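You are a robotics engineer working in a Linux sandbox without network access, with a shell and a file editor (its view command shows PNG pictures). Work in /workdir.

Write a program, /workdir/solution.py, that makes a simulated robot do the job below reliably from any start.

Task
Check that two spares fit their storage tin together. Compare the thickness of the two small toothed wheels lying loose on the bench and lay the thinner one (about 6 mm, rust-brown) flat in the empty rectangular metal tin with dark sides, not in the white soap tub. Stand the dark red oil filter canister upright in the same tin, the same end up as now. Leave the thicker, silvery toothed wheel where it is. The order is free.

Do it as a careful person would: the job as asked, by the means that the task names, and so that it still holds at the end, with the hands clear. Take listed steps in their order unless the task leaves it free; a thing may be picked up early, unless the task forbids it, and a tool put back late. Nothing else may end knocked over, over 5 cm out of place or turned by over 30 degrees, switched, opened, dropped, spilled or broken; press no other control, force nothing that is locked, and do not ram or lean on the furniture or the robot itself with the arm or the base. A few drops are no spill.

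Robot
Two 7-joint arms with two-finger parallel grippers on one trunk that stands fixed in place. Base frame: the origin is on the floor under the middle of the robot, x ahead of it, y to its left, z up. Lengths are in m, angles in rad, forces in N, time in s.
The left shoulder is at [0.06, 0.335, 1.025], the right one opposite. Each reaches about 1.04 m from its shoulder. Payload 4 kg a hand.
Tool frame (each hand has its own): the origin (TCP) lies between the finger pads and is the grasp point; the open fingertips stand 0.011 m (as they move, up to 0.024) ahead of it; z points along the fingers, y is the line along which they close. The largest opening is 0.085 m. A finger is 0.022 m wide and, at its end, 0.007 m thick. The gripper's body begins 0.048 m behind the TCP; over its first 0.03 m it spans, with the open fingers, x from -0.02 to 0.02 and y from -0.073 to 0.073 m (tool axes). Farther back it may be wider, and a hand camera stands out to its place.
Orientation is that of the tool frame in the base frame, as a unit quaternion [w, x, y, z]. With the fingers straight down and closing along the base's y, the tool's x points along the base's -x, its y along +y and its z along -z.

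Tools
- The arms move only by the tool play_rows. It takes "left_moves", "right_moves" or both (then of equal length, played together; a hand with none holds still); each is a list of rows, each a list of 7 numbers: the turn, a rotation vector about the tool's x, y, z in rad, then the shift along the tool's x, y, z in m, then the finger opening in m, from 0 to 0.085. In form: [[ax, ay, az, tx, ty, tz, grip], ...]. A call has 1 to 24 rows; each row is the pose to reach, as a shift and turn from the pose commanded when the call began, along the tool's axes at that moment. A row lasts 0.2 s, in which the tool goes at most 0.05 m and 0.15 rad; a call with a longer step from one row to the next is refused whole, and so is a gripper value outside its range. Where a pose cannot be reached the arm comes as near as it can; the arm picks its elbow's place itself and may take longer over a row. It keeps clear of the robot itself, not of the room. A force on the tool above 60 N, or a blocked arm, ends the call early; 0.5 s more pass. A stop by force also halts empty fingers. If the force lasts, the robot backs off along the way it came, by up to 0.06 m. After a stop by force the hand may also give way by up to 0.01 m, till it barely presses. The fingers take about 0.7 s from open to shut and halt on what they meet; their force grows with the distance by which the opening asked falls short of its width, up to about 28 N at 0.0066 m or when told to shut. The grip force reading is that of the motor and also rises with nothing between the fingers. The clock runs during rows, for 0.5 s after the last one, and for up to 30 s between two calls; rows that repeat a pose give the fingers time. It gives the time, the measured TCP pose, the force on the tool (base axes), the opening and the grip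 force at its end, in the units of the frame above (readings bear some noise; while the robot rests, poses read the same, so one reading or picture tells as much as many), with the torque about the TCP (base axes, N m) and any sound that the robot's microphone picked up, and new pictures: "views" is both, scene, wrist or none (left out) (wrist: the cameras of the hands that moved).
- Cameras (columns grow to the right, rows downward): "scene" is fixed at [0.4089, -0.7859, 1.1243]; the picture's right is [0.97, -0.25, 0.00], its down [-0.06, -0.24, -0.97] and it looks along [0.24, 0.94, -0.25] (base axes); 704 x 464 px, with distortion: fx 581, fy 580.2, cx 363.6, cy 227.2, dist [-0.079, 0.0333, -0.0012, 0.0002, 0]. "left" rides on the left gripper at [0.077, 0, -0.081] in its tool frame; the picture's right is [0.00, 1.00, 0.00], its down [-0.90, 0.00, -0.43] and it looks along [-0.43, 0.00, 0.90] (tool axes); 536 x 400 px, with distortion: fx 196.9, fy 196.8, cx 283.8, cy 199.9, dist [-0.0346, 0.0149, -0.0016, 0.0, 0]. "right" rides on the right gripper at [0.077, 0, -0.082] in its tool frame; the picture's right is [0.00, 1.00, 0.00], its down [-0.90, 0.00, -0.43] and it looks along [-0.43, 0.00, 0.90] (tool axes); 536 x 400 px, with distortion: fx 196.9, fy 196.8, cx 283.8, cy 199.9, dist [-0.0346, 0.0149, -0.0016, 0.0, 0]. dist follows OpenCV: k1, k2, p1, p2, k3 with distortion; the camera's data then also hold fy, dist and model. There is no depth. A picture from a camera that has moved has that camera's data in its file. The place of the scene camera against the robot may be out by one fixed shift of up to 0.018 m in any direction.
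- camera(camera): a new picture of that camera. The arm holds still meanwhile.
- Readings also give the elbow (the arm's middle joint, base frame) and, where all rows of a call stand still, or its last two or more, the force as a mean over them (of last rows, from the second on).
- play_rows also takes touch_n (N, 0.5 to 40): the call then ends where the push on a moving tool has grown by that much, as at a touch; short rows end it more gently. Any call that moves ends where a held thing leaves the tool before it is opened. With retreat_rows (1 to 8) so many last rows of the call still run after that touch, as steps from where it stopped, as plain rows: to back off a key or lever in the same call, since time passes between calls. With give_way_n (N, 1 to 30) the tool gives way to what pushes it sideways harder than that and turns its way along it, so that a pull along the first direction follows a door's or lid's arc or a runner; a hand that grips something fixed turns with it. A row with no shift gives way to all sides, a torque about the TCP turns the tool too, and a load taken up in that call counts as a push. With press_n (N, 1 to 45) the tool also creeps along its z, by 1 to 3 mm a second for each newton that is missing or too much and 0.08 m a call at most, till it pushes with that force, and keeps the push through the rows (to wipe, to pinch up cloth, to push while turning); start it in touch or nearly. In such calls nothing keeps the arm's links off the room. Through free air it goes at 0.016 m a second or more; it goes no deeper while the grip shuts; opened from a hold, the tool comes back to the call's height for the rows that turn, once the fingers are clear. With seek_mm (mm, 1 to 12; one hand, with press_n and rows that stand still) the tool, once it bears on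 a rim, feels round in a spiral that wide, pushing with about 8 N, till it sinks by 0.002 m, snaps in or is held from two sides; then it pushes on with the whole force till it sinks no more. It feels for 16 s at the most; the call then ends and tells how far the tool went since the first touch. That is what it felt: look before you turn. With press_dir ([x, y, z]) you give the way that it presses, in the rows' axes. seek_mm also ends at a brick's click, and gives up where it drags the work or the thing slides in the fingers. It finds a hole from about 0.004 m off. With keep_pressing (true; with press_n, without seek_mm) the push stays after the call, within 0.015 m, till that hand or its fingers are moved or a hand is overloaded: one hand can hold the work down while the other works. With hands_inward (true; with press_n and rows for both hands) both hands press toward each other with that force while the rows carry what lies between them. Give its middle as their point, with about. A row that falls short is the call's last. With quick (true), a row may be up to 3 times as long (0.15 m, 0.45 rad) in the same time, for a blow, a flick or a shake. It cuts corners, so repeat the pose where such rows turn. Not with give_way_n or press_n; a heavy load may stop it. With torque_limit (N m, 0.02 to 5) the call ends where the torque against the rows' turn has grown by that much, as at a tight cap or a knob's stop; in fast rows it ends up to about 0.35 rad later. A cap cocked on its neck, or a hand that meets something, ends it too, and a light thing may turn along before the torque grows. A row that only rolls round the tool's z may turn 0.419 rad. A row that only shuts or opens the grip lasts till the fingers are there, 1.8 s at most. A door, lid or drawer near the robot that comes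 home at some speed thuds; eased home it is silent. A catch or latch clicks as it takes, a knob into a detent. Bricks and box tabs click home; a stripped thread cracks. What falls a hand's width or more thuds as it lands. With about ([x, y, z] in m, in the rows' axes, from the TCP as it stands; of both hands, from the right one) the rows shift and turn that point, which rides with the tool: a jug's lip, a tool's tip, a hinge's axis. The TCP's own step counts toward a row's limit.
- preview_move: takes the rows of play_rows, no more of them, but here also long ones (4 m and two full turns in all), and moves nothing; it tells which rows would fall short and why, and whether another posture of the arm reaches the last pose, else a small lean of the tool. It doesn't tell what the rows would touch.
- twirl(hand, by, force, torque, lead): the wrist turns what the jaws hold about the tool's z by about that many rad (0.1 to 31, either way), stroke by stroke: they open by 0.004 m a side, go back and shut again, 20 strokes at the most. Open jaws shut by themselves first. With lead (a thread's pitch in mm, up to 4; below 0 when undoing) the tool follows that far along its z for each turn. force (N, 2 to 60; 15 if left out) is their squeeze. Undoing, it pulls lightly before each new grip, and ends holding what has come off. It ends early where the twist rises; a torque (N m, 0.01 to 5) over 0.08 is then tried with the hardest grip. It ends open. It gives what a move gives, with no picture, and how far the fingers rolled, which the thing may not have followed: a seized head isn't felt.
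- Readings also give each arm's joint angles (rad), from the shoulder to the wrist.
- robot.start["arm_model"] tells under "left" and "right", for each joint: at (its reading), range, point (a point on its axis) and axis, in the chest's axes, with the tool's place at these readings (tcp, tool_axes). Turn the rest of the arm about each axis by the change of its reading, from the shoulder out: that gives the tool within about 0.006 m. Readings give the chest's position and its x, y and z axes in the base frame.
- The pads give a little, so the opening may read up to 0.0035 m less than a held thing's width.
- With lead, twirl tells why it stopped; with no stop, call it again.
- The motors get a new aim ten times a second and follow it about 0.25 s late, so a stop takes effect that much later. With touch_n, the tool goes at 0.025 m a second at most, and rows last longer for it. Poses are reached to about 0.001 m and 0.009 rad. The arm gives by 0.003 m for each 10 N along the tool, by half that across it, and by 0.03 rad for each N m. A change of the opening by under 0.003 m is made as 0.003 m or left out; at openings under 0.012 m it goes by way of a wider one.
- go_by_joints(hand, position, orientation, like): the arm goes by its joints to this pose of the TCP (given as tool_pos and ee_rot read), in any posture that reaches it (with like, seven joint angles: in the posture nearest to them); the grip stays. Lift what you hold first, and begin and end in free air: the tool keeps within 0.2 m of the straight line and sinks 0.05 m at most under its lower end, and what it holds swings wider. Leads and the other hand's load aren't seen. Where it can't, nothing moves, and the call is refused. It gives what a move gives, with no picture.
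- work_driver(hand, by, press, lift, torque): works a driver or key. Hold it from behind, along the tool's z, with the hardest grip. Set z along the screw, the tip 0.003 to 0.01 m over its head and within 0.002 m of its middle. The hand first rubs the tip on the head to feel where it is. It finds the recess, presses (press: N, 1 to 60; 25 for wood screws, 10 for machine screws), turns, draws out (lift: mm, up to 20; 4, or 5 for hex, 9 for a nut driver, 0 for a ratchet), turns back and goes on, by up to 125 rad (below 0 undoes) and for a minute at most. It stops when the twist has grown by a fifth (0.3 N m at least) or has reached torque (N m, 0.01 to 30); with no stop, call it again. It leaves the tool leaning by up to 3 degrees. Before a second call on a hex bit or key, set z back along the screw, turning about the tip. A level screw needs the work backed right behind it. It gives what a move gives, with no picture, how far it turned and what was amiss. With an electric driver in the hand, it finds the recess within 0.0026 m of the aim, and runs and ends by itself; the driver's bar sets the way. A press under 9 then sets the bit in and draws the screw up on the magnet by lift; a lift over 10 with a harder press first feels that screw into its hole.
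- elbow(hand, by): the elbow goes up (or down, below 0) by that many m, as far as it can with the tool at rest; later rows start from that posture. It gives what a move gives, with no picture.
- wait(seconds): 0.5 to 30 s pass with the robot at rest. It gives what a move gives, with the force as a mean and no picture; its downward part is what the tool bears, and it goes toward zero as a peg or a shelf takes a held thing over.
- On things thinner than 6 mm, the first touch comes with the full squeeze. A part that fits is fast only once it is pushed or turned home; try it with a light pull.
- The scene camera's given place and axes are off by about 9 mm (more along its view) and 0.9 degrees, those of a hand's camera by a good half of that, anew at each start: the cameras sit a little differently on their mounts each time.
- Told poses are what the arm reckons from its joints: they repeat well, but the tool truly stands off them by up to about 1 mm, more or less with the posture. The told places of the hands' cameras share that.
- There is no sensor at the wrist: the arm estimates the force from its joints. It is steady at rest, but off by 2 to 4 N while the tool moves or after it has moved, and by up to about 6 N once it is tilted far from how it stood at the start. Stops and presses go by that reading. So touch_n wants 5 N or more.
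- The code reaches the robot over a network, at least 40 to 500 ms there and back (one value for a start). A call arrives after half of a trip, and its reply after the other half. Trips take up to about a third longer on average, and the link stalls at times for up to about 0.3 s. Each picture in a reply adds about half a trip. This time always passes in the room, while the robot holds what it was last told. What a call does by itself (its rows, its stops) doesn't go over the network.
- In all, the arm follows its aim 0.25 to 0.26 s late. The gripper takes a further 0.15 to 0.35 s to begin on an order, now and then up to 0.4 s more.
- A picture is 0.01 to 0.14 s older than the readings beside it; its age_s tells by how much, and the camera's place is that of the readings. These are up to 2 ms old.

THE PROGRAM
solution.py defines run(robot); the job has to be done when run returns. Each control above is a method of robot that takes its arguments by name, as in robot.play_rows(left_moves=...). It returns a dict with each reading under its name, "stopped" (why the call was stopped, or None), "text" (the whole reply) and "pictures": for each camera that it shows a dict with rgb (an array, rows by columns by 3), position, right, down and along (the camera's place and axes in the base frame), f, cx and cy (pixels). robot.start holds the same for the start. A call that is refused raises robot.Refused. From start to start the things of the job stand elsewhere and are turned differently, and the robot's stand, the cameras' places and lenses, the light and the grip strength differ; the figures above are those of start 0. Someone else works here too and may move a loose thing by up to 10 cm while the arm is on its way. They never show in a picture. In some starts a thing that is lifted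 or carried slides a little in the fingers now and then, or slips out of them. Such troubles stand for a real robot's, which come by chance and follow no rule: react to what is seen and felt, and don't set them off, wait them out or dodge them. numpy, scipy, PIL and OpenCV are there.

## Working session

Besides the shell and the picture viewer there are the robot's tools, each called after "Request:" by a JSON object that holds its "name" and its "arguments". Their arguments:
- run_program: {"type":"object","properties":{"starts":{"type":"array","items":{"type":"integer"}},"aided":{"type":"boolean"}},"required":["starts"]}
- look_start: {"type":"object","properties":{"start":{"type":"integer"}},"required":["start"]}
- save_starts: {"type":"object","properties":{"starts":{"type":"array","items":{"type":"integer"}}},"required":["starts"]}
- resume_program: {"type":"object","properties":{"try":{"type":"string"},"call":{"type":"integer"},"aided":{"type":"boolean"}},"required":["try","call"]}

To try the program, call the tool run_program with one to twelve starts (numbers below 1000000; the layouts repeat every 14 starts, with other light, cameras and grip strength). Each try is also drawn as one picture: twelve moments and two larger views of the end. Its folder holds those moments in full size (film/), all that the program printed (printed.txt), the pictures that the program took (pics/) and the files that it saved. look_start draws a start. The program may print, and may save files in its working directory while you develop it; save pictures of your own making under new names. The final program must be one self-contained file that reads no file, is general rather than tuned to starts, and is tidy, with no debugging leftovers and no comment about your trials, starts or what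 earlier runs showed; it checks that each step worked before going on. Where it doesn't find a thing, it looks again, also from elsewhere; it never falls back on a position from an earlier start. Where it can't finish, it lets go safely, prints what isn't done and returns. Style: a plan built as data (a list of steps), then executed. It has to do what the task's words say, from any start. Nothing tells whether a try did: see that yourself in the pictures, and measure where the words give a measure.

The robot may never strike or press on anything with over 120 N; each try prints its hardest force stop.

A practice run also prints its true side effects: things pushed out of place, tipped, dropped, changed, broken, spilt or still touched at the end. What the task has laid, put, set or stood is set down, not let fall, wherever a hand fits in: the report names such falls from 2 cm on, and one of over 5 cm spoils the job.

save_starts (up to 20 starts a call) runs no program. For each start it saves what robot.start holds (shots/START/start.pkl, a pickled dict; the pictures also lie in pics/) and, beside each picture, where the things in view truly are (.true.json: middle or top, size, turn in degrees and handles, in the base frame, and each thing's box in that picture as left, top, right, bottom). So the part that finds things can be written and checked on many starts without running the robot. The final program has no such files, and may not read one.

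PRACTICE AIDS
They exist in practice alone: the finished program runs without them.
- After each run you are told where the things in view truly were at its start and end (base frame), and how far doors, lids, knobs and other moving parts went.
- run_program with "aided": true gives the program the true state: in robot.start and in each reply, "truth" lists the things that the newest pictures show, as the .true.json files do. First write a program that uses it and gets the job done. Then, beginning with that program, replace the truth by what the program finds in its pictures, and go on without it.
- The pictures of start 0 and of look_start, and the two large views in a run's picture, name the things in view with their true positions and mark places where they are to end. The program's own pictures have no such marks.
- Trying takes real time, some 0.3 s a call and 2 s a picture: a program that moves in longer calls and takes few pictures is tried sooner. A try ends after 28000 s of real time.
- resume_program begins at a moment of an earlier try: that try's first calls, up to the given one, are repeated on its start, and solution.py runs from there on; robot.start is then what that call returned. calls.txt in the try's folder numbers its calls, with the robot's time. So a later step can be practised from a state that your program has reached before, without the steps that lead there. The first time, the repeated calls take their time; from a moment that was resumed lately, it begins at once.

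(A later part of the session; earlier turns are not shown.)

View /tmp/m_scene_0.jpg

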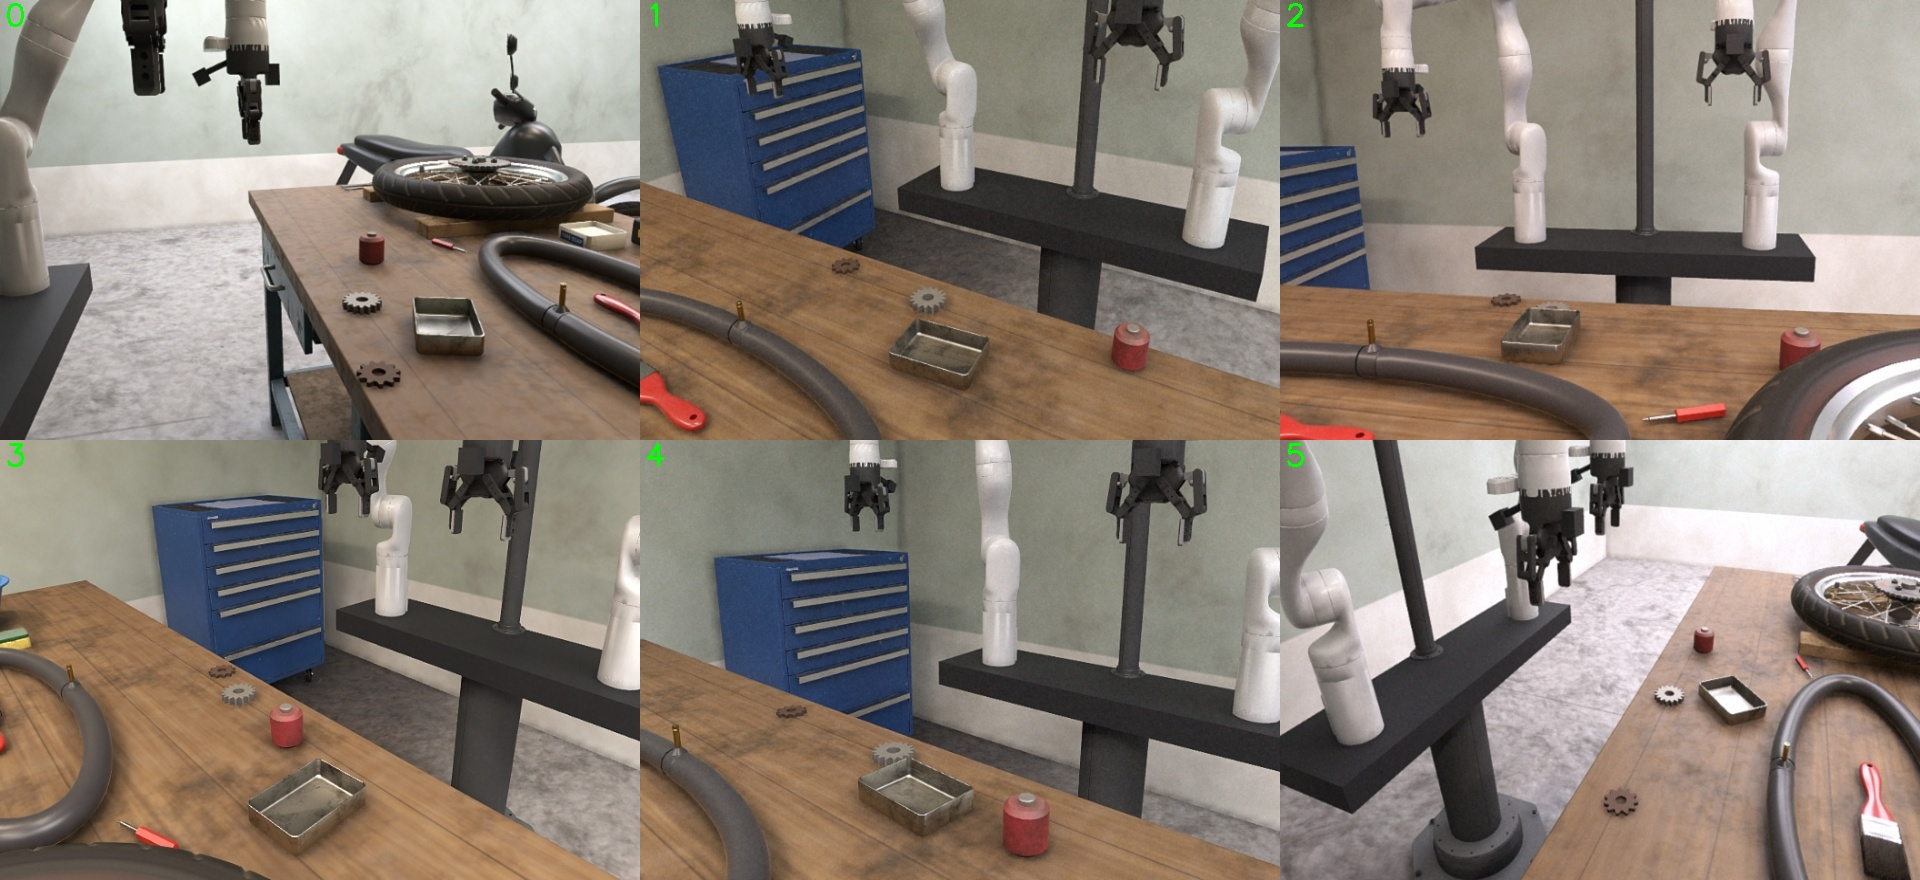

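View /tmp/m_scene_6.jpg

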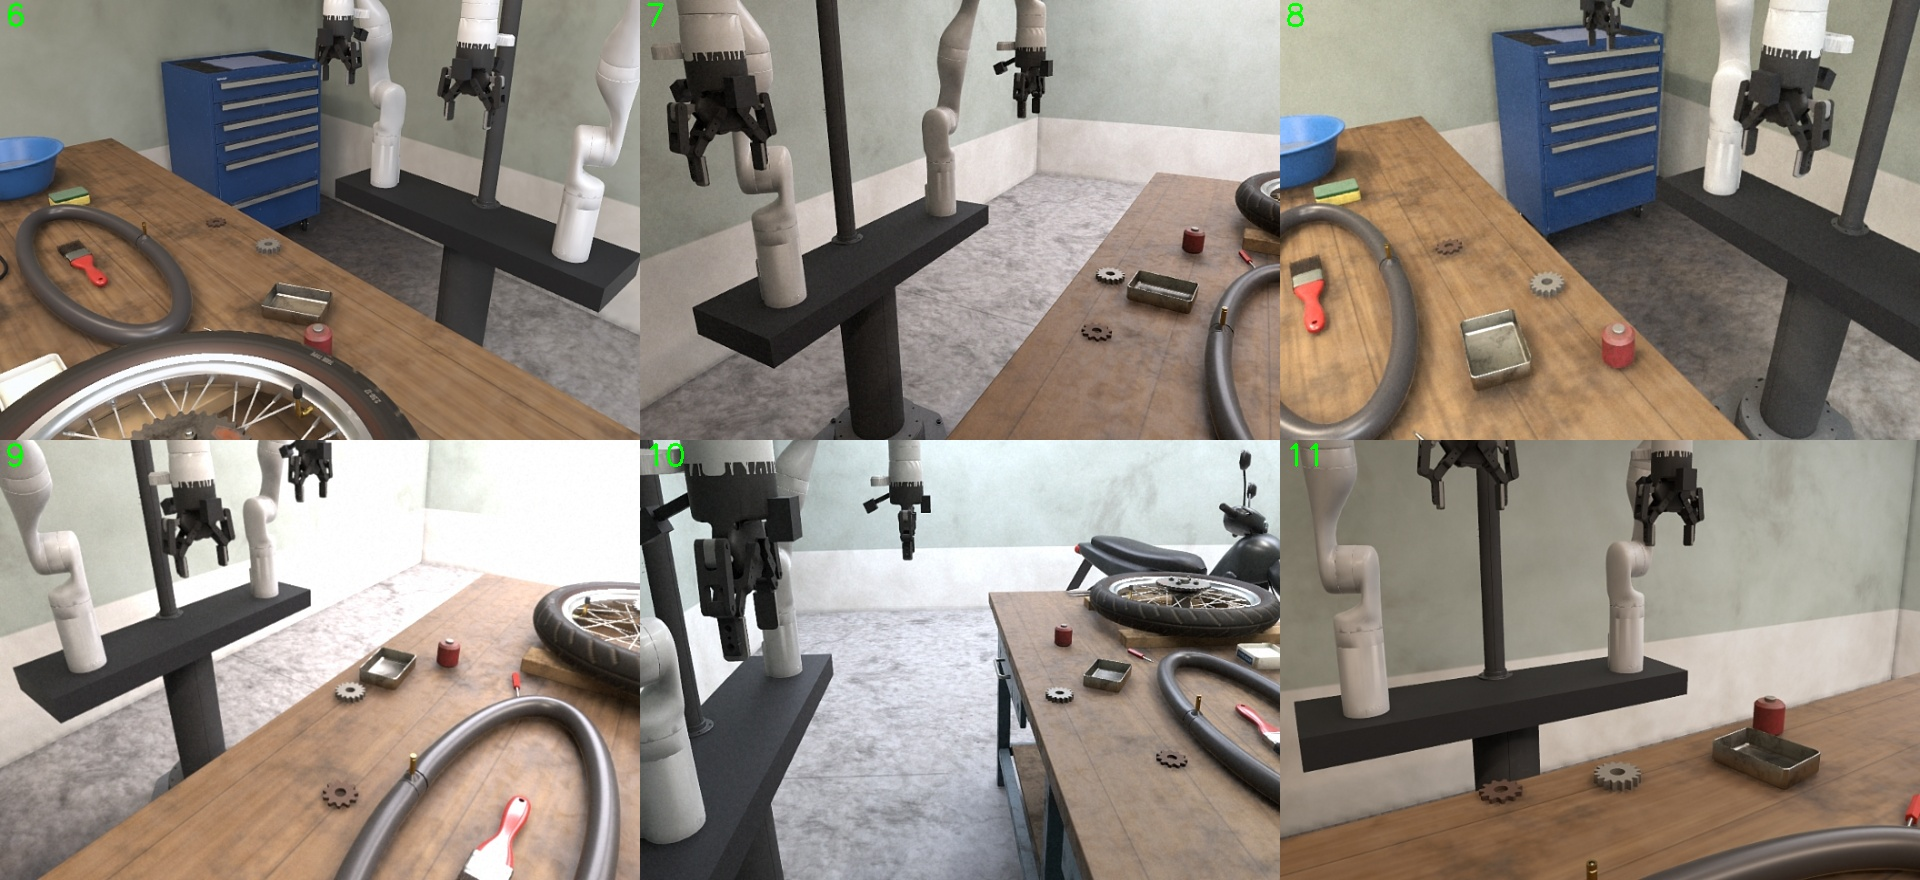

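View /tmp/m_scene_12.jpg

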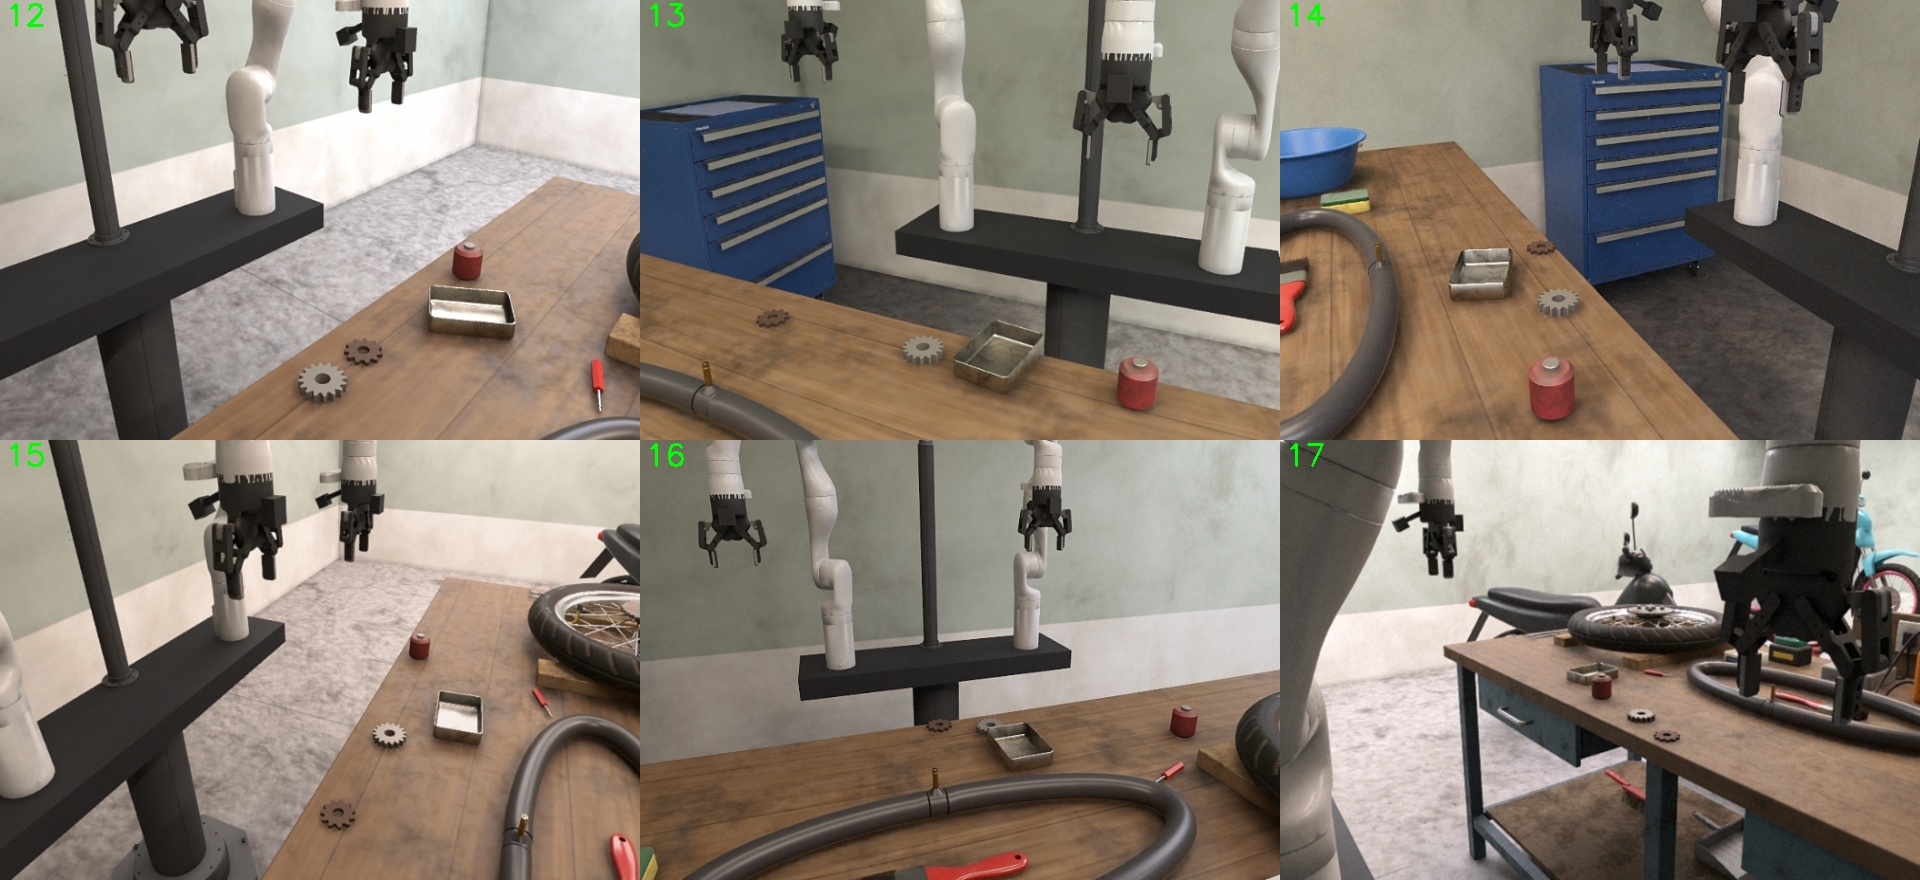

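View /tmp/m_left_0.jpg

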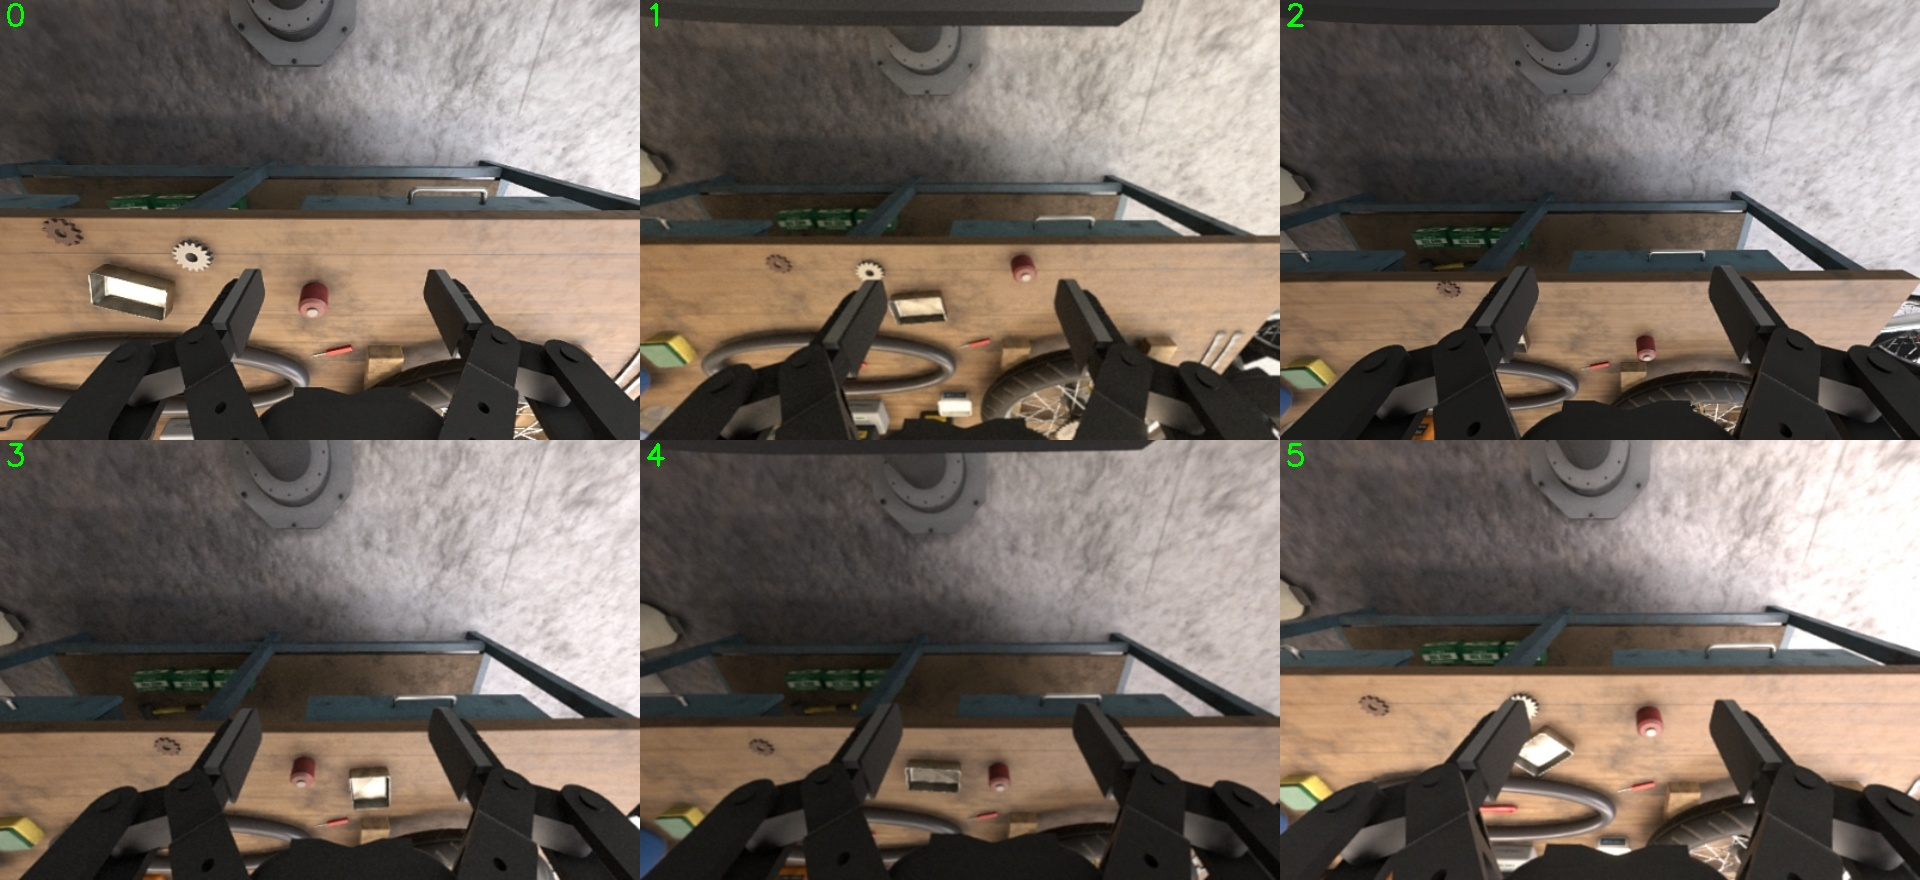

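```bash
cd /workdir; cat > dev_kin.py <<'E'
import pickle,json,glob,numpy as np
from scipy.spatial.transform import Rotation as Rot
for s in range(20):
    d=pickle.load(open(f'shots/{s}/start.pkl','rb'))
    out=[]
    for h in ['left','right']:
        q=d[h+'_ee_rot'];R=Rot.from_quat([*q[1:],q[0]]).as_matrix();p=np.array(d[h+'_tool_pos']);c=d['pictures'][h]
        out.append((d[h+'_joint angles'],np.round(R.T@(c['position']-p),4).tolist(),np.round(R.T@c['along'],3).tolist()))
    print(s,out[0][0],out[1][0],out[0][1],out[1][1],out[0][2], c['cx'],c['dist'][0])
m=d['arm_model']['left'];P=np.array(m['point'])
print(np.linalg.norm(P[3]-P[1]),np.linalg.norm(P[5]-P[3]),np.linalg.norm(np.array(m['tcp'])-P[5]))
E
python3 dev_kin.py; python3 -c "
import cv2,pickle
d=pickle.load(open('/workdir/shots/8/start.pkl','rb'));a=d['pictures']['scene']['rgb'][0:220,470:680]
d=pickle.load(open('/workdir/shots/13/start.pkl','rb'));b=d['pictures']['scene']['rgb'][0:220,430:640]
d=pickle.load(open('/workdir/shots/0/start.pkl','rb'));c=d['pictures']['scene']['rgb'][0:220,130:340]
import numpy as np
im=np.hstack([a,b,c]).astype(float)/255
cv2.imwrite('/tmp/a.png',cv2.resize((im**0.6*255).astype('uint8'),None,fx=2.5,fy=2.5,interpolation=cv2.INTER_CUBIC)[:,:,::-1])"
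```

```text
0 [0.021, 0.489, -0.529, 1.321, 0.244, 1.395, 2.601] [2.135, -0.522, 1.264, 1.604, 0.499, 1.691, 2.293] [0.0773, 0.0, -0.0817] [0.0759, -0.0011, -0.0817] [-0.43, 0.001, 0.903] 283.8 -0.0346
1 [-0.576, 0.37, -1.333, 1.408, 0.361, 1.635, 2.421] [-0.431, 0.415, 0.386, 1.384, -0.155, 1.372, -2.323] [0.0775, 0.0002, -0.0818] [0.0763, -0.0016, -0.0813] [-0.429, -0.001, 0.903] 283.8 -0.0346
2 [-0.208, 0.134, -0.588, 1.489, 0.077, 1.541, 2.765] [-0.613, 0.098, 0.141, 1.709, -0.014, 1.337, -2.388] [0.0776, -0.0, -0.0817] [0.076, -0.0014, -0.0817] [-0.429, 0.001, 0.903] 283.8 -0.0346
3 [-0.002, 0.25, -0.517, 1.539, 0.124, 1.386, 2.616] [0.213, 0.347, -0.435, 1.367, 0.145, 1.459, 2.501] [0.0774, -0.0002, -0.0819] [0.0763, -0.0011, -0.0812] [-0.43, -0.001, 0.903] 283.8 -0.0346
4 [-0.529, 0.328, -1.187, 1.522, 0.305, 1.497, 2.478] [-0.705, 0.08, 0.049, 1.611, -0.003, 1.45, -2.386] [0.0772, 0.0, -0.0815] [0.0759, -0.0014, -0.0813] [-0.43, -0.0, 0.903] 283.8 -0.0346
5 [0.182, 0.347, -0.476, 1.351, 0.159, 1.484, 2.491] [-0.469, 0.543, -1.154, 1.412, 0.494, 1.501, 2.48] [0.077, 0.0001, -0.0818] [0.0762, -0.0012, -0.0815] [-0.429, -0.001, 0.903] 283.8 -0.0346
6 [-0.497, 0.354, -1.222, 1.438, 0.332, 1.578, 2.44] [-0.278, 0.244, -0.848, 1.365, 0.183, 1.613, 2.594] [0.0773, 0.0002, -0.082] [0.0761, -0.0012, -0.0812] [-0.43, 0.0, 0.903] 283.8 -0.0346
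7 [-0.059, 0.229, -0.567, 1.475, 0.124, 1.475, 2.634] [-0.803, 0.082, -0.005, 1.574, 0.002, 1.484, -2.344] [0.0772, 0.0005, -0.0817] [0.0759, -0.0015, -0.0815] [-0.43, 0.0, 0.903] 283.8 -0.0346
8 [0.103, 0.38, -0.6, 1.412, 0.211, 1.414, 2.438] [-0.922, 0.086, -0.044, 1.613, 0.005, 1.443, -2.264] [0.0773, 0.0, -0.0815] [0.0762, -0.0014, -0.0815] [-0.43, -0.001, 0.903] 283.8 -0.0346
9 [-0.129, 0.304, -0.775, 1.368, 0.211, 1.553, 2.513] [-0.464, 0.553, -1.133, 1.463, 0.501, 1.438, 2.468] [0.0772, -0.0001, -0.0817] [0.076, -0.001, -0.0813] [-0.431, 0.0, 0.902] 283.8 -0.0346
10 [-0.188, 0.319, -0.833, 1.482, 0.236, 1.445, 2.492] [-0.641, 0.08, 0.096, 1.529, -0.007, 1.532, -2.405] [0.0774, 0.0002, -0.0817] [0.0758, -0.0011, -0.0811] [-0.43, -0.003, 0.903] 283.8 -0.0346
11 [-0.113, 0.267, -0.675, 1.497, 0.168, 1.436, 2.574] [-0.368, 0.265, -0.972, 1.375, 0.216, 1.614, 2.562] [0.0774, -0.0002, -0.0817] [0.0758, -0.0012, -0.0813] [-0.431, -0.0, 0.902] 283.8 -0.0346
12 [-0.454, 0.321, -0.768, 1.532, 0.225, 1.379, 2.81] [0.672, 0.202, -0.016, 1.321, 0.003, 1.616, 2.454] [0.0775, 0.0003, -0.0813] [0.076, -0.0011, -0.0813] [-0.43, -0.002, 0.903] 283.8 -0.0346
13 [0.054, 0.325, -0.552, 1.515, 0.171, 1.353, 2.52] [-0.853, 0.075, -0.054, 1.497, 0.003, 1.567, -2.342] [0.077, 0.0, -0.0818] [0.0761, -0.0012, -0.0816] [-0.431, 0.0, 0.902] 283.8 -0.0346
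14 [0.374, 0.37, -0.279, 1.272, 0.103, 1.515, 2.503] [-0.915, 0.522, -1.499, 1.531, 0.522, 1.569, 2.567] [0.0776, -0.0002, -0.0817] [0.0767, -0.0011, -0.0811] [-0.431, -0.001, 0.902] 283.8 -0.0346
15 [-0.412, 0.377, -0.805, 1.529, 0.276, 1.353, 2.724] [0.222, 0.354, -0.442, 1.333, 0.148, 1.484, 2.491] [0.0771, -0.0001, -0.0815] [0.0762, -0.0013, -0.0815] [-0.43, -0.001, 0.903] 283.8 -0.0346
16 [0.045, 0.145, -0.332, 1.482, 0.047, 1.522, 2.765] [-0.642, 0.084, 0.106, 1.593, -0.009, 1.464, -2.395] [0.0777, -0.0002, -0.0819] [0.0762, -0.0013, -0.0814] [-0.43, 0.001, 0.903] 283.8 -0.0346
17 [-0.127, 0.239, -0.309, 1.449, 0.073, 1.466, 2.962] [-0.405, 0.412, 0.447, 1.354, -0.175, 1.414, -2.29] [0.0776, -0.0002, -0.0818] [0.0762, -0.0014, -0.0812] [-0.43, -0.001, 0.903] 283.8 -0.0346
18 [0.03, 0.188, -0.403, 1.525, 0.075, 1.442, 2.707] [-0.637, 0.105, 0.124, 1.735, -0.014, 1.302, -2.379] [0.0773, 0.0001, -0.0819] [0.0761, -0.0011, -0.0817] [-0.429, 0.001, 0.903] 283.8 -0.0346
19 [0.279, 0.387, -0.403, 1.36, 0.15, 1.422, 2.463] [-0.606, 0.569, -1.295, 1.478, 0.548, 1.501, 2.457] [0.0776, -0.0001, -0.0814] [0.076, -0.0013, -0.0811] [-0.43, -0.0, 0.903] 283.8 -0.0346
0.42074146455988864 0.31441173642216347 0.3095004684972221
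```

View /tmp/a.png

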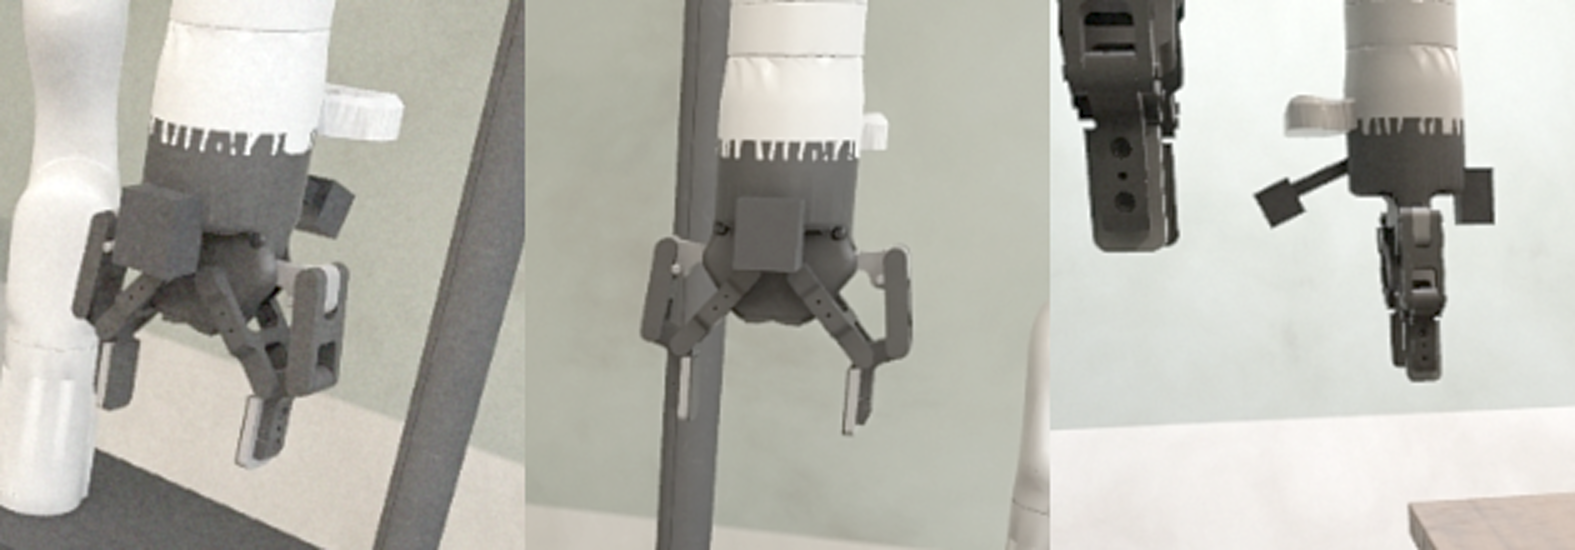

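```bash
mkdir -p /workdir/dev && cd /workdir && mv dev_*.py dev/ && cat > dev/explib.py <<'E'
import numpy as np, pickle, cv2
from scipy.spatial.transform import Rotation as Rot
UP=np.array([0,0,1.0])
def frame(yaw,tilt):
    h=np.array([np.cos(yaw),np.sin(yaw),0]);z=np.sin(tilt)*h-np.cos(tilt)*UP;x=np.cos(tilt)*h+np.sin(tilt)*UP
    return np.column_stack([x,np.cross(z,x),z])
SH={'left':np.array([.06,.335,1.025]),'right':np.array([.06,-.335,1.025])}
def tip(w):
    y=0.037-(0.0854-w)/2
    return 0.011+np.sqrt(0.0575**2-y*y)-0.044
def need_tilt(h,p,yaw,reach=0.72):
    for t in np.radians(np.arange(0,60,1)):
        if np.linalg.norm(p-0.3095*frame(yaw,t)[:,2]-SH[h])<reach: return t
    return np.radians(60)
class Rig:
    def __init__(s,robot):
        s.r=robot;s.last=robot.start;s.grip={h:0.085 for h in SH};s.shots=[];s.truth={};s.note(robot.start)
    def note(s,rep,tag=''):
        s.last=rep
        for t in rep.get('truth',[]) or []: s.truth[t['name']]=t
        for k,p in (rep.get('pictures') or {}).items():
            d=dict(p);d['cam']=k;d['tag']=tag;d['truth']=dict(s.truth)
            if k in SH: d['p'],d['R']=s.pose(k);d['open']=rep[k+'_opening']
            s.shots.append(d)
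        if rep.get('stopped'): print('STOPPED',rep['stopped'])
        return rep
    def pose(s,h):
        q=s.last[h+'_ee_rot'];return np.array(s.last[h+'_tool_pos']),Rot.from_quat([*q[1:],q[0]]).as_matrix()
    def rows(s,h,p,R,step=0.04,turn=0.12,n=None):
        p0,R0=s.pose(h);rv=Rot.from_matrix(R0.T@R).as_rotvec();d=R0.T@(p-p0)
        n=n or max(1,int(np.ceil(max(np.linalg.norm(d)/step,np.linalg.norm(rv)/turn))))
        return [[*(rv*k/n),*(d*k/n),s.grip[h]] for k in range(1,n+1)]
    def move(s,h,p,R,step=0.04,hold=1,tag=None,**kw):
        while True:
            rows=s.rows(h,np.array(p),R,step)
            done=len(rows)+hold<=24
            rows=(rows+[rows[-1]]*hold)[:24]
            rows=[[float(v) for v in r] for r in rows]
            rep=s.note(s.r.play_rows(**{h+'_moves':rows},views='wrist' if (tag and done) else 'none',**kw),tag)
            if done or rep['stopped']: break
        p1,R1=s.pose(h)
        print(h,tag,'t',rep['t'],'err',np.round((p1-p)*1000,1),np.round(Rot.from_matrix(R.T@R1).as_rotvec(),3),'F',rep[h+'_force'],'w',rep[h+'_opening'],rep[h+'_grip_force'],'q',np.round(rep[h+'_joint angles'],2))
        return rep
    def flip(s):
        kw={}
        for h in SH:
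            j=s.last[h+'_joint angles'][6];sg=-np.sign(j)*(1 if h=='left' else -1)
            kw[h+'_moves']=[[0,0,float(sg*np.pi*k/9),0,0,0,0.085] for k in range(1,10)]
        rep=s.note(s.r.play_rows(**kw));print(rep['text'])
    def setgrip(s,h,w,tag=None):
        s.grip[h]=w
        rep=s.note(s.r.play_rows(**{h+'_moves':[[0,0,0,0,0,0,w]]*2},views='wrist' if tag else 'none'),tag)
        print(h,'grip',w,'->',rep[h+'_opening'],rep[h+'_grip_force'],'F',rep[h+'_force'],rep[h+'_tool_pos'],'t',rep['t'])
        return rep
    def save(s): pickle.dump(s.shots,open('shots.pkl','wb'))
E
cat > dev/exp1.py <<'E'
def run(robot):
    g=Rig(robot);print(robot.start.get('truth'))
    g.flip()
    D=np.radians
    for h,sg in (('left',1),('right',-1)):
        g.move(h,[0.56,sg*0.24,1.02],frame(0,D(28)),tag='survey')
    for h,sg in (('left',1),('right',-1)):
        g.move(h,[0.68,sg*0.27,0.97],frame(-sg*D(50),D(20)),tag='cal')
        g.move(h,[0.70,sg*0.12,0.95],frame(sg*D(45),D(10)),tag='cal')
        g.move(h,[0.70,sg*0.12,0.93],frame(0,D(38)),tag='cal')
        g.move(h,[0.5,sg*0.42,1.05],frame(0,D(20)))
    for name,dz in (('old sprocket',0),('bolt tray',0),('used oil filter',0.03)):
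        t=g.truth[name];c=np.array(t.get('centre',t.get('top')))
        h=min(SH,key=lambda k:np.linalg.norm(c-SH[k]));sg=1 if h=='left' else -1
        yaw=np.arctan2(*(c-SH[h])[1::-1]);tl=need_tilt(h,c+[0,0,0.02],yaw);R=frame(yaw,tl)
        print(name,h,np.degrees(yaw),np.degrees(tl))
        g.move(h,c+[0,0,0.13],R,tag=name+' high')
        g.move(h,c+[0,0,0.065+dz],R,tag=name+' low')
        g.move(h,c+[0,0,0.13],R)
        g.move(h,[0.5,sg*0.42,1.05],frame(0,D(20)))
    g.save()
E
cat dev/explib.py dev/exp1.py > solution.py
```

```text
(no output)
```

Request:
{"name": "run_program", "arguments": {"starts": [10], "aided": true}}

```text
start 10: the program ran to its end; ended at 67 s after 23 calls; force stops 0; side effects: none; picture: runs/002_start10/film.png
truly, at the start (base frame, m): old sprocket middle [0.89, -0.285, 0.803], turned -91.0 degrees; bolt tray top [0.881, 0.062, 0.804], turned -122.0 degrees; used oil filter middle [0.833, 0.321, 0.828], turned 11.0 degrees
truly, at the end (base frame, m): old sprocket middle [0.89, -0.285, 0.803], turned -91.0 degrees; bolt tray top [0.881, 0.062, 0.804], turned -122.0 degrees; used oil filter middle [0.833, 0.321, 0.828], turned 11.0 degrees
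truly, parts that move: left bench drawer slides from 0 (shut) to 330 (open) mm: 0 at the start, 0 to 0 on the way, 0 at the end; thirteenth length of the rear tyre bead turns from 0 (shut) to 85 (open) degrees: -0 at the start, -0 to -0 on the way, -0 at the end; fourteenth length of the rear tyre bead turns from 0 (shut) to 85 (open) degrees: -0 at the start, -0 to -0 on the way, -0 at the end; twelfth length of the rear tyre bead turns from 0 (shut) to 85 (open) degrees: -0 at the start, -0 to -0 on the way, -0 at the end; fifteenth length of the rear tyre bead turns from 0 (shut) to 85 (open) degrees: -0 at the start, -0 to -0 on the way, -0 at the end; right bench drawer slides from 0 (shut) to 330 (open) mm: 0 at the start, 0 to 0 on the way, 0 at the end; new inner tube valve pin slides from 0 (shut) to 2 (open) mm: -0 at the start, -0 to -0 on the way, -0 at the end; sixteenth length of the rear tyre bead turns from 0 (shut) to 85 (open) degrees: -0 at the start, -0 to -0 on the way, -0 at the end
1 q [ 0.81  0.23  1.33  1.82 -0.47  0.99  0.68]
right cal t 23.6 err [-0.2  0.   0.1] [ 0.001  0.002 -0.004] F [0.6, 0.6, -0.3] w 0.0853 0.1 q [-0.56  0.96 -1.25  1.22  0.78  1.2   0.35]
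right cal t 27.5 err [ 0.3 -0.7  0.2] [-0.002 -0.     0.006] F [-1.3, 0.7, -0.3] w 0.0853 0.0 q [ 0.21  1.   -0.64  0.69  0.7   1.53 -1.39]
right cal t 30.2 err [ 0.4 -0.3  0.1] [ 0.001  0.001 -0.004] F [-0.2, 0.9, -0.9] w 0.0853 0.1 q [ 0.06  0.72 -0.61  1.58  1.28  0.67 -1.39]
right None t 33.3 err [-1.2  0.6 -0.4] [0.004 0.003 0.001] F [0.5, 0.8, -0.5] w 0.0853 0.0 q [-1.28  0.38 -1.36  1.76  0.44  0.96 -0.19]
old sprocket right 3.4473868518652004 23.0
right old sprocket high t 37.1 err [-0.6 -1.5 -1.1] [-0.002  0.002  0.   ] F [-1.2, 1.1, 2.0] w 0.0853 0.2 q [ 0.04  1.3  -0.82  0.06  0.82  1.4  -0.02]
right old sprocket low t 38.6 err [ 1.3 -0.3  0.5] [-0.004 -0.005  0.   ] F [-0.1, 2.3, 0.4] w 0.0853 0.0 q [-0.04  1.3  -0.79  0.34  0.81  1.2  -0.14]
right None t 40.2 err [-0.9  0.3 -0.6] [0.002 0.002 0.001] F [-0.3, 1.8, 0.4] w 0.0853 0.0 q [ 0.04  1.3  -0.78  0.07  0.78  1.39 -0.02]
right None t 44.2 err [ 0.2  0.1 -0.4] [ 0.001  0.003 -0.004] F [-0.4, 0.2, 1.3] w 0.0853 0.1 q [-1.25  0.34 -1.28  1.76  0.39  0.95 -0.13]
bolt tray left -18.393065950621057 29.000000000000004
left bolt tray high t 48.6 err [ 0.7  2.  -1.2] [ 0.003  0.001 -0.001] F [1.7, 0.6, 2.0] w 0.0853 0.0 q [ 0.33  1.3   0.92  0.04 -0.92  1.31  0.02]
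left bolt tray low t 50.2 err [-0.7 -0.8 -0.5] [-0.002 -0.004 -0.002] F [0.9, 0.5, 1.7] w 0.0853 0.1 q [ 0.46  1.3   0.99  0.39 -1.04  1.12  0.2 ]
left None t 51.8 err [0.1 0.4 1. ] [ 0.001  0.004 -0.001] F [0.7, -0.7, 2.9] w 0.0853 0.1 q [ 0.34  1.3   1.03  0.04 -1.03  1.31  0.02]
left None t 56.2 err [0.8 0.3 1.5] [0.001 0.001 0.004] F [-0.6, 0.1, 1.1] w 0.0853 0.1 q [ 0.89  0.37  1.56  1.81 -0.65  1.1   0.86]
used oil filter left -1.0375850258829056 12.000000000000002
left used oil filter high t 59.9 err [-10.3   2.8   1.3] [ 0.002  0.007 -0.002] F [1.1, -1.1, 1.8] w 0.0853 0.1 q [ 0.03  1.22  1.18  0.04 -1.17  1.69  0.02]
left used oil filter low t 61.4 err [-1.2  0.  -0.8] [-0.002  0.001 -0.002] F [-0.3, 0.5, 1.7] w 0.0853 0.0 q [ 0.04  1.27  1.17  0.04 -1.16  1.64  0.02]
left None t 63.3 err [ -2.3   0.  -23.9] [-0.     0.007 -0.   ] F [0.1, -0.2, 1.0] w 0.0853 0.1 q [ 0.03  1.26  1.17  0.03 -1.16  1.66  0.01]
left None t 67.0 err [-0.5  0.6 -0.8] [-0.006  0.003 -0.003] F [-0.1, 0.8, 1.1] w 0.0853 0.0 q [ 0.89  0.45  1.66  1.82 -0.75  1.17  0.95]
```

```bash
cd /workdir; ls runs/002_start10 runs/002_start10/pics | head -40; head -c 2500 runs/002_start10/printed.txt; cat runs/002_start10/calls.txt | head -5; cat > dev/mont.py <<'E'
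import pickle,sys,cv2,numpy as np
def mont(ims,cols,out,scale=1):
    H=max(i.shape[0] for i in ims);W=max(i.shape[1] for i in ims)
    ims=[cv2.copyMakeBorder(i,0,H-i.shape[0],0,W-i.shape[1],0) for i in ims]
    while len(ims)%cols: ims.append(np.zeros_like(ims[0]))
    m=np.vstack([np.hstack(ims[k:k+cols]) for k in range(0,len(ims),cols)])
    if scale!=1: m=cv2.resize(m,None,fx=scale,fy=scale,interpolation=cv2.INTER_AREA if scale<1 else cv2.INTER_CUBIC)
    cv2.imwrite(out,m[:,:,::-1] if m.ndim==3 else m)
def label(im,t):
    im=np.ascontiguousarray(im).copy();cv2.putText(im,str(t),(3,14),0,0.5,(0,255,0),1);return im
if __name__=='__main__':
    S=pickle.load(open(sys.argv[1]+'/shots.pkl','rb'))
    idx=eval(sys.argv[2]) if len(sys.argv)>2 else range(3,len(S))
    mont([label(S[i]['rgb'],f"{i} {S[i]['cam']} {S[i]['tag']}") for i in idx if i<len(S)],int(sys.argv[3]) if len(sys.argv)>3 else 4,'/tmp/a.jpg',float(sys.argv[4]) if len(sys.argv)>4 else 1)
E
python3 dev/mont.py runs/002_start10 "[3,4,5,6,7,8,11,12,13,14,15,16]" 4 0.9
```

```text
runs/002_start10:
calls.txt
film
film.png
pics
printed.txt
shots.pkl
solution.py

runs/002_start10/pics:
000_left.json
000_left.png
000_right.json
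000_right.png
000_scene.json
000_scene.png
002_left.json
002_left.png
004_right.json
004_right.png
005_left.json
005_left.png
007_left.json
007_left.png
008_left.json
008_left.png
011_right.json
011_right.png
013_right.json
013_right.png
014_right.json
014_right.png
017_right.json
017_right.png
019_right.json
019_right.png
023_left.json
023_left.png
024_left.json
024_left.png
[{'name': 'old sprocket', 'centre': [0.89, -0.285, 0.803], 'size': [0.048, 0.047, 0.006], 'yaw': -91.0, 'tilt': 0, 'foot_top_z': [0.8, 0.806]}, {'name': 'bolt tray', 'top': [0.881, 0.062, 0.804], 'size': [0.114, 0.079], 'yaw': -122.0}, {'name': 'used oil filter', 'centre': [0.833, 0.321, 0.828], 'size': [0.048, 0.047, 0.056], 'yaw': 11.0, 'tilt': 0, 'foot_top_z': [0.8, 0.856]}]
t: 3.6
left_tool_pos: [0.4279, 0.1664, 1.0783]
left_ee_rot: [0.002, 1.0, 0.002, 0.001]
left_force: [0.5, -0.4, 1.3]
left_moment: [0.09, 0.12, -0.13]
left_opening: 0.0853
left_grip_force: 0.0
left_joint angles: [1.347, 0.469, 1.452, 1.534, -0.469, 1.548, 0.099]
left_elbow: [0.1141, 0.141, 1.3969]
right_tool_pos: [0.3208, -0.5605, 1.1226]
right_ee_rot: [0.001, 1.0, 0.002, 0.003]
right_force: [-1.7, 0.9, 0.8]
right_moment: [-0.05, -0.16, 0.03]
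right_opening: 0.0853
right_grip_force: 0.1
right_joint angles: [-1.775, 0.475, -1.634, 1.506, 0.478, 1.651, 0.18]
right_elbow: [0.0101, -0.511, 1.402]
left joints allow a turn about the tool's z of: [3.316, -3.665]
right joints allow a turn about the tool's z of: [3.665, -3.316]
chest position: [0.0001, 0.0, 1.0246]
chest axes: [[1.0, 0.0, 0.0], [0.0, 1.0, 0.0], [0.0, 0.0, 1.0]]
left survey t 5.5 err [ 0.3  0.2 -0.3] [-0.002 -0.006 -0.   ] F [0.9, -0.3, 1.9] w 0.0853 0.0 q [ 1.22  0.44  1.37  1.86 -0.66  0.77  0.41]
right survey t 8.8 err [ 0.1  0.4 -0.4] [ 0.004 -0.008  0.001] F [-1.0, 0.9, -1.1] w 0.0853 0.1 q [-0.54  0.38 -1.04  1.81  0.74  0.79 -0.84]
left cal t 11.5 err [ 0.5 -0.1  0.3] [0.002 0.    0.007] F [0.1, 0.4, 1.8] w 0.0853 0.0 q [ 0.35  0.72  0.76  1.26 -0.84  1.24  1.37]
left cal t 15.3 err [ 0.1 -0.8  0.5] [0.003 0.002 0.   ] F [0.0, -0.6, 0.5] w 0.0853 0.1 q [ 0.71  1.08  1.19  0.73 -0.84  1.59 -0.81]
left cal t 18.0 err [-0.3  0.6 -0.2] [ 0.001 -0.003 -0.002] F [-0.1, -0.9, 1.7] w 0.0853 0.1 q [ 1.01  0.81  1.    1.62 -0.97  0.49  0.35]
left None t 21.1 err [ 0.1  0.1 -0.8] [-0.006  0.003  0.001] F [0.3, -0.4, 1.2] w 0.0853 0.1 q [ 0.81  0.23  1.33  1.82 -0.47  0.99  0.68]
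right cal t 23.6 err [-0.2  0.   0.1] [ 0.001  0.002 -0.004] F [0.6, 0.6, -0.3] w 0.0853 0.1 q [-0.56  0.96 -1.25  1.22  0.78  1.2   0.35]
right cal t 27.5 err [ 0.3 -0.7  0.2] [-0.002 -0.     0.006] F [-1.3, 0.7, -0.3] w 0.0853 0.0 q [ 0.21  1.   -0.64  0.69  0.7   1.53 -1.39]
right cal t 30.2 err [ 0.4 -0.3  0.1] [ 0.001  0.001 -0.004] F [-0.2, 0.9, -0.9] w 0.0853 0.1 q [ 0.06  0.72 -0.61  1.58  1.28  0.67 -1.39]
right None t 33.3 err [-1.2  0.6 -0.4] [0.01 3.6 s play_rows
2 5.5 s play_rows
3 8.8 s play_rows
4 11.5 s play_rows
5 15.3 s play_rows
```

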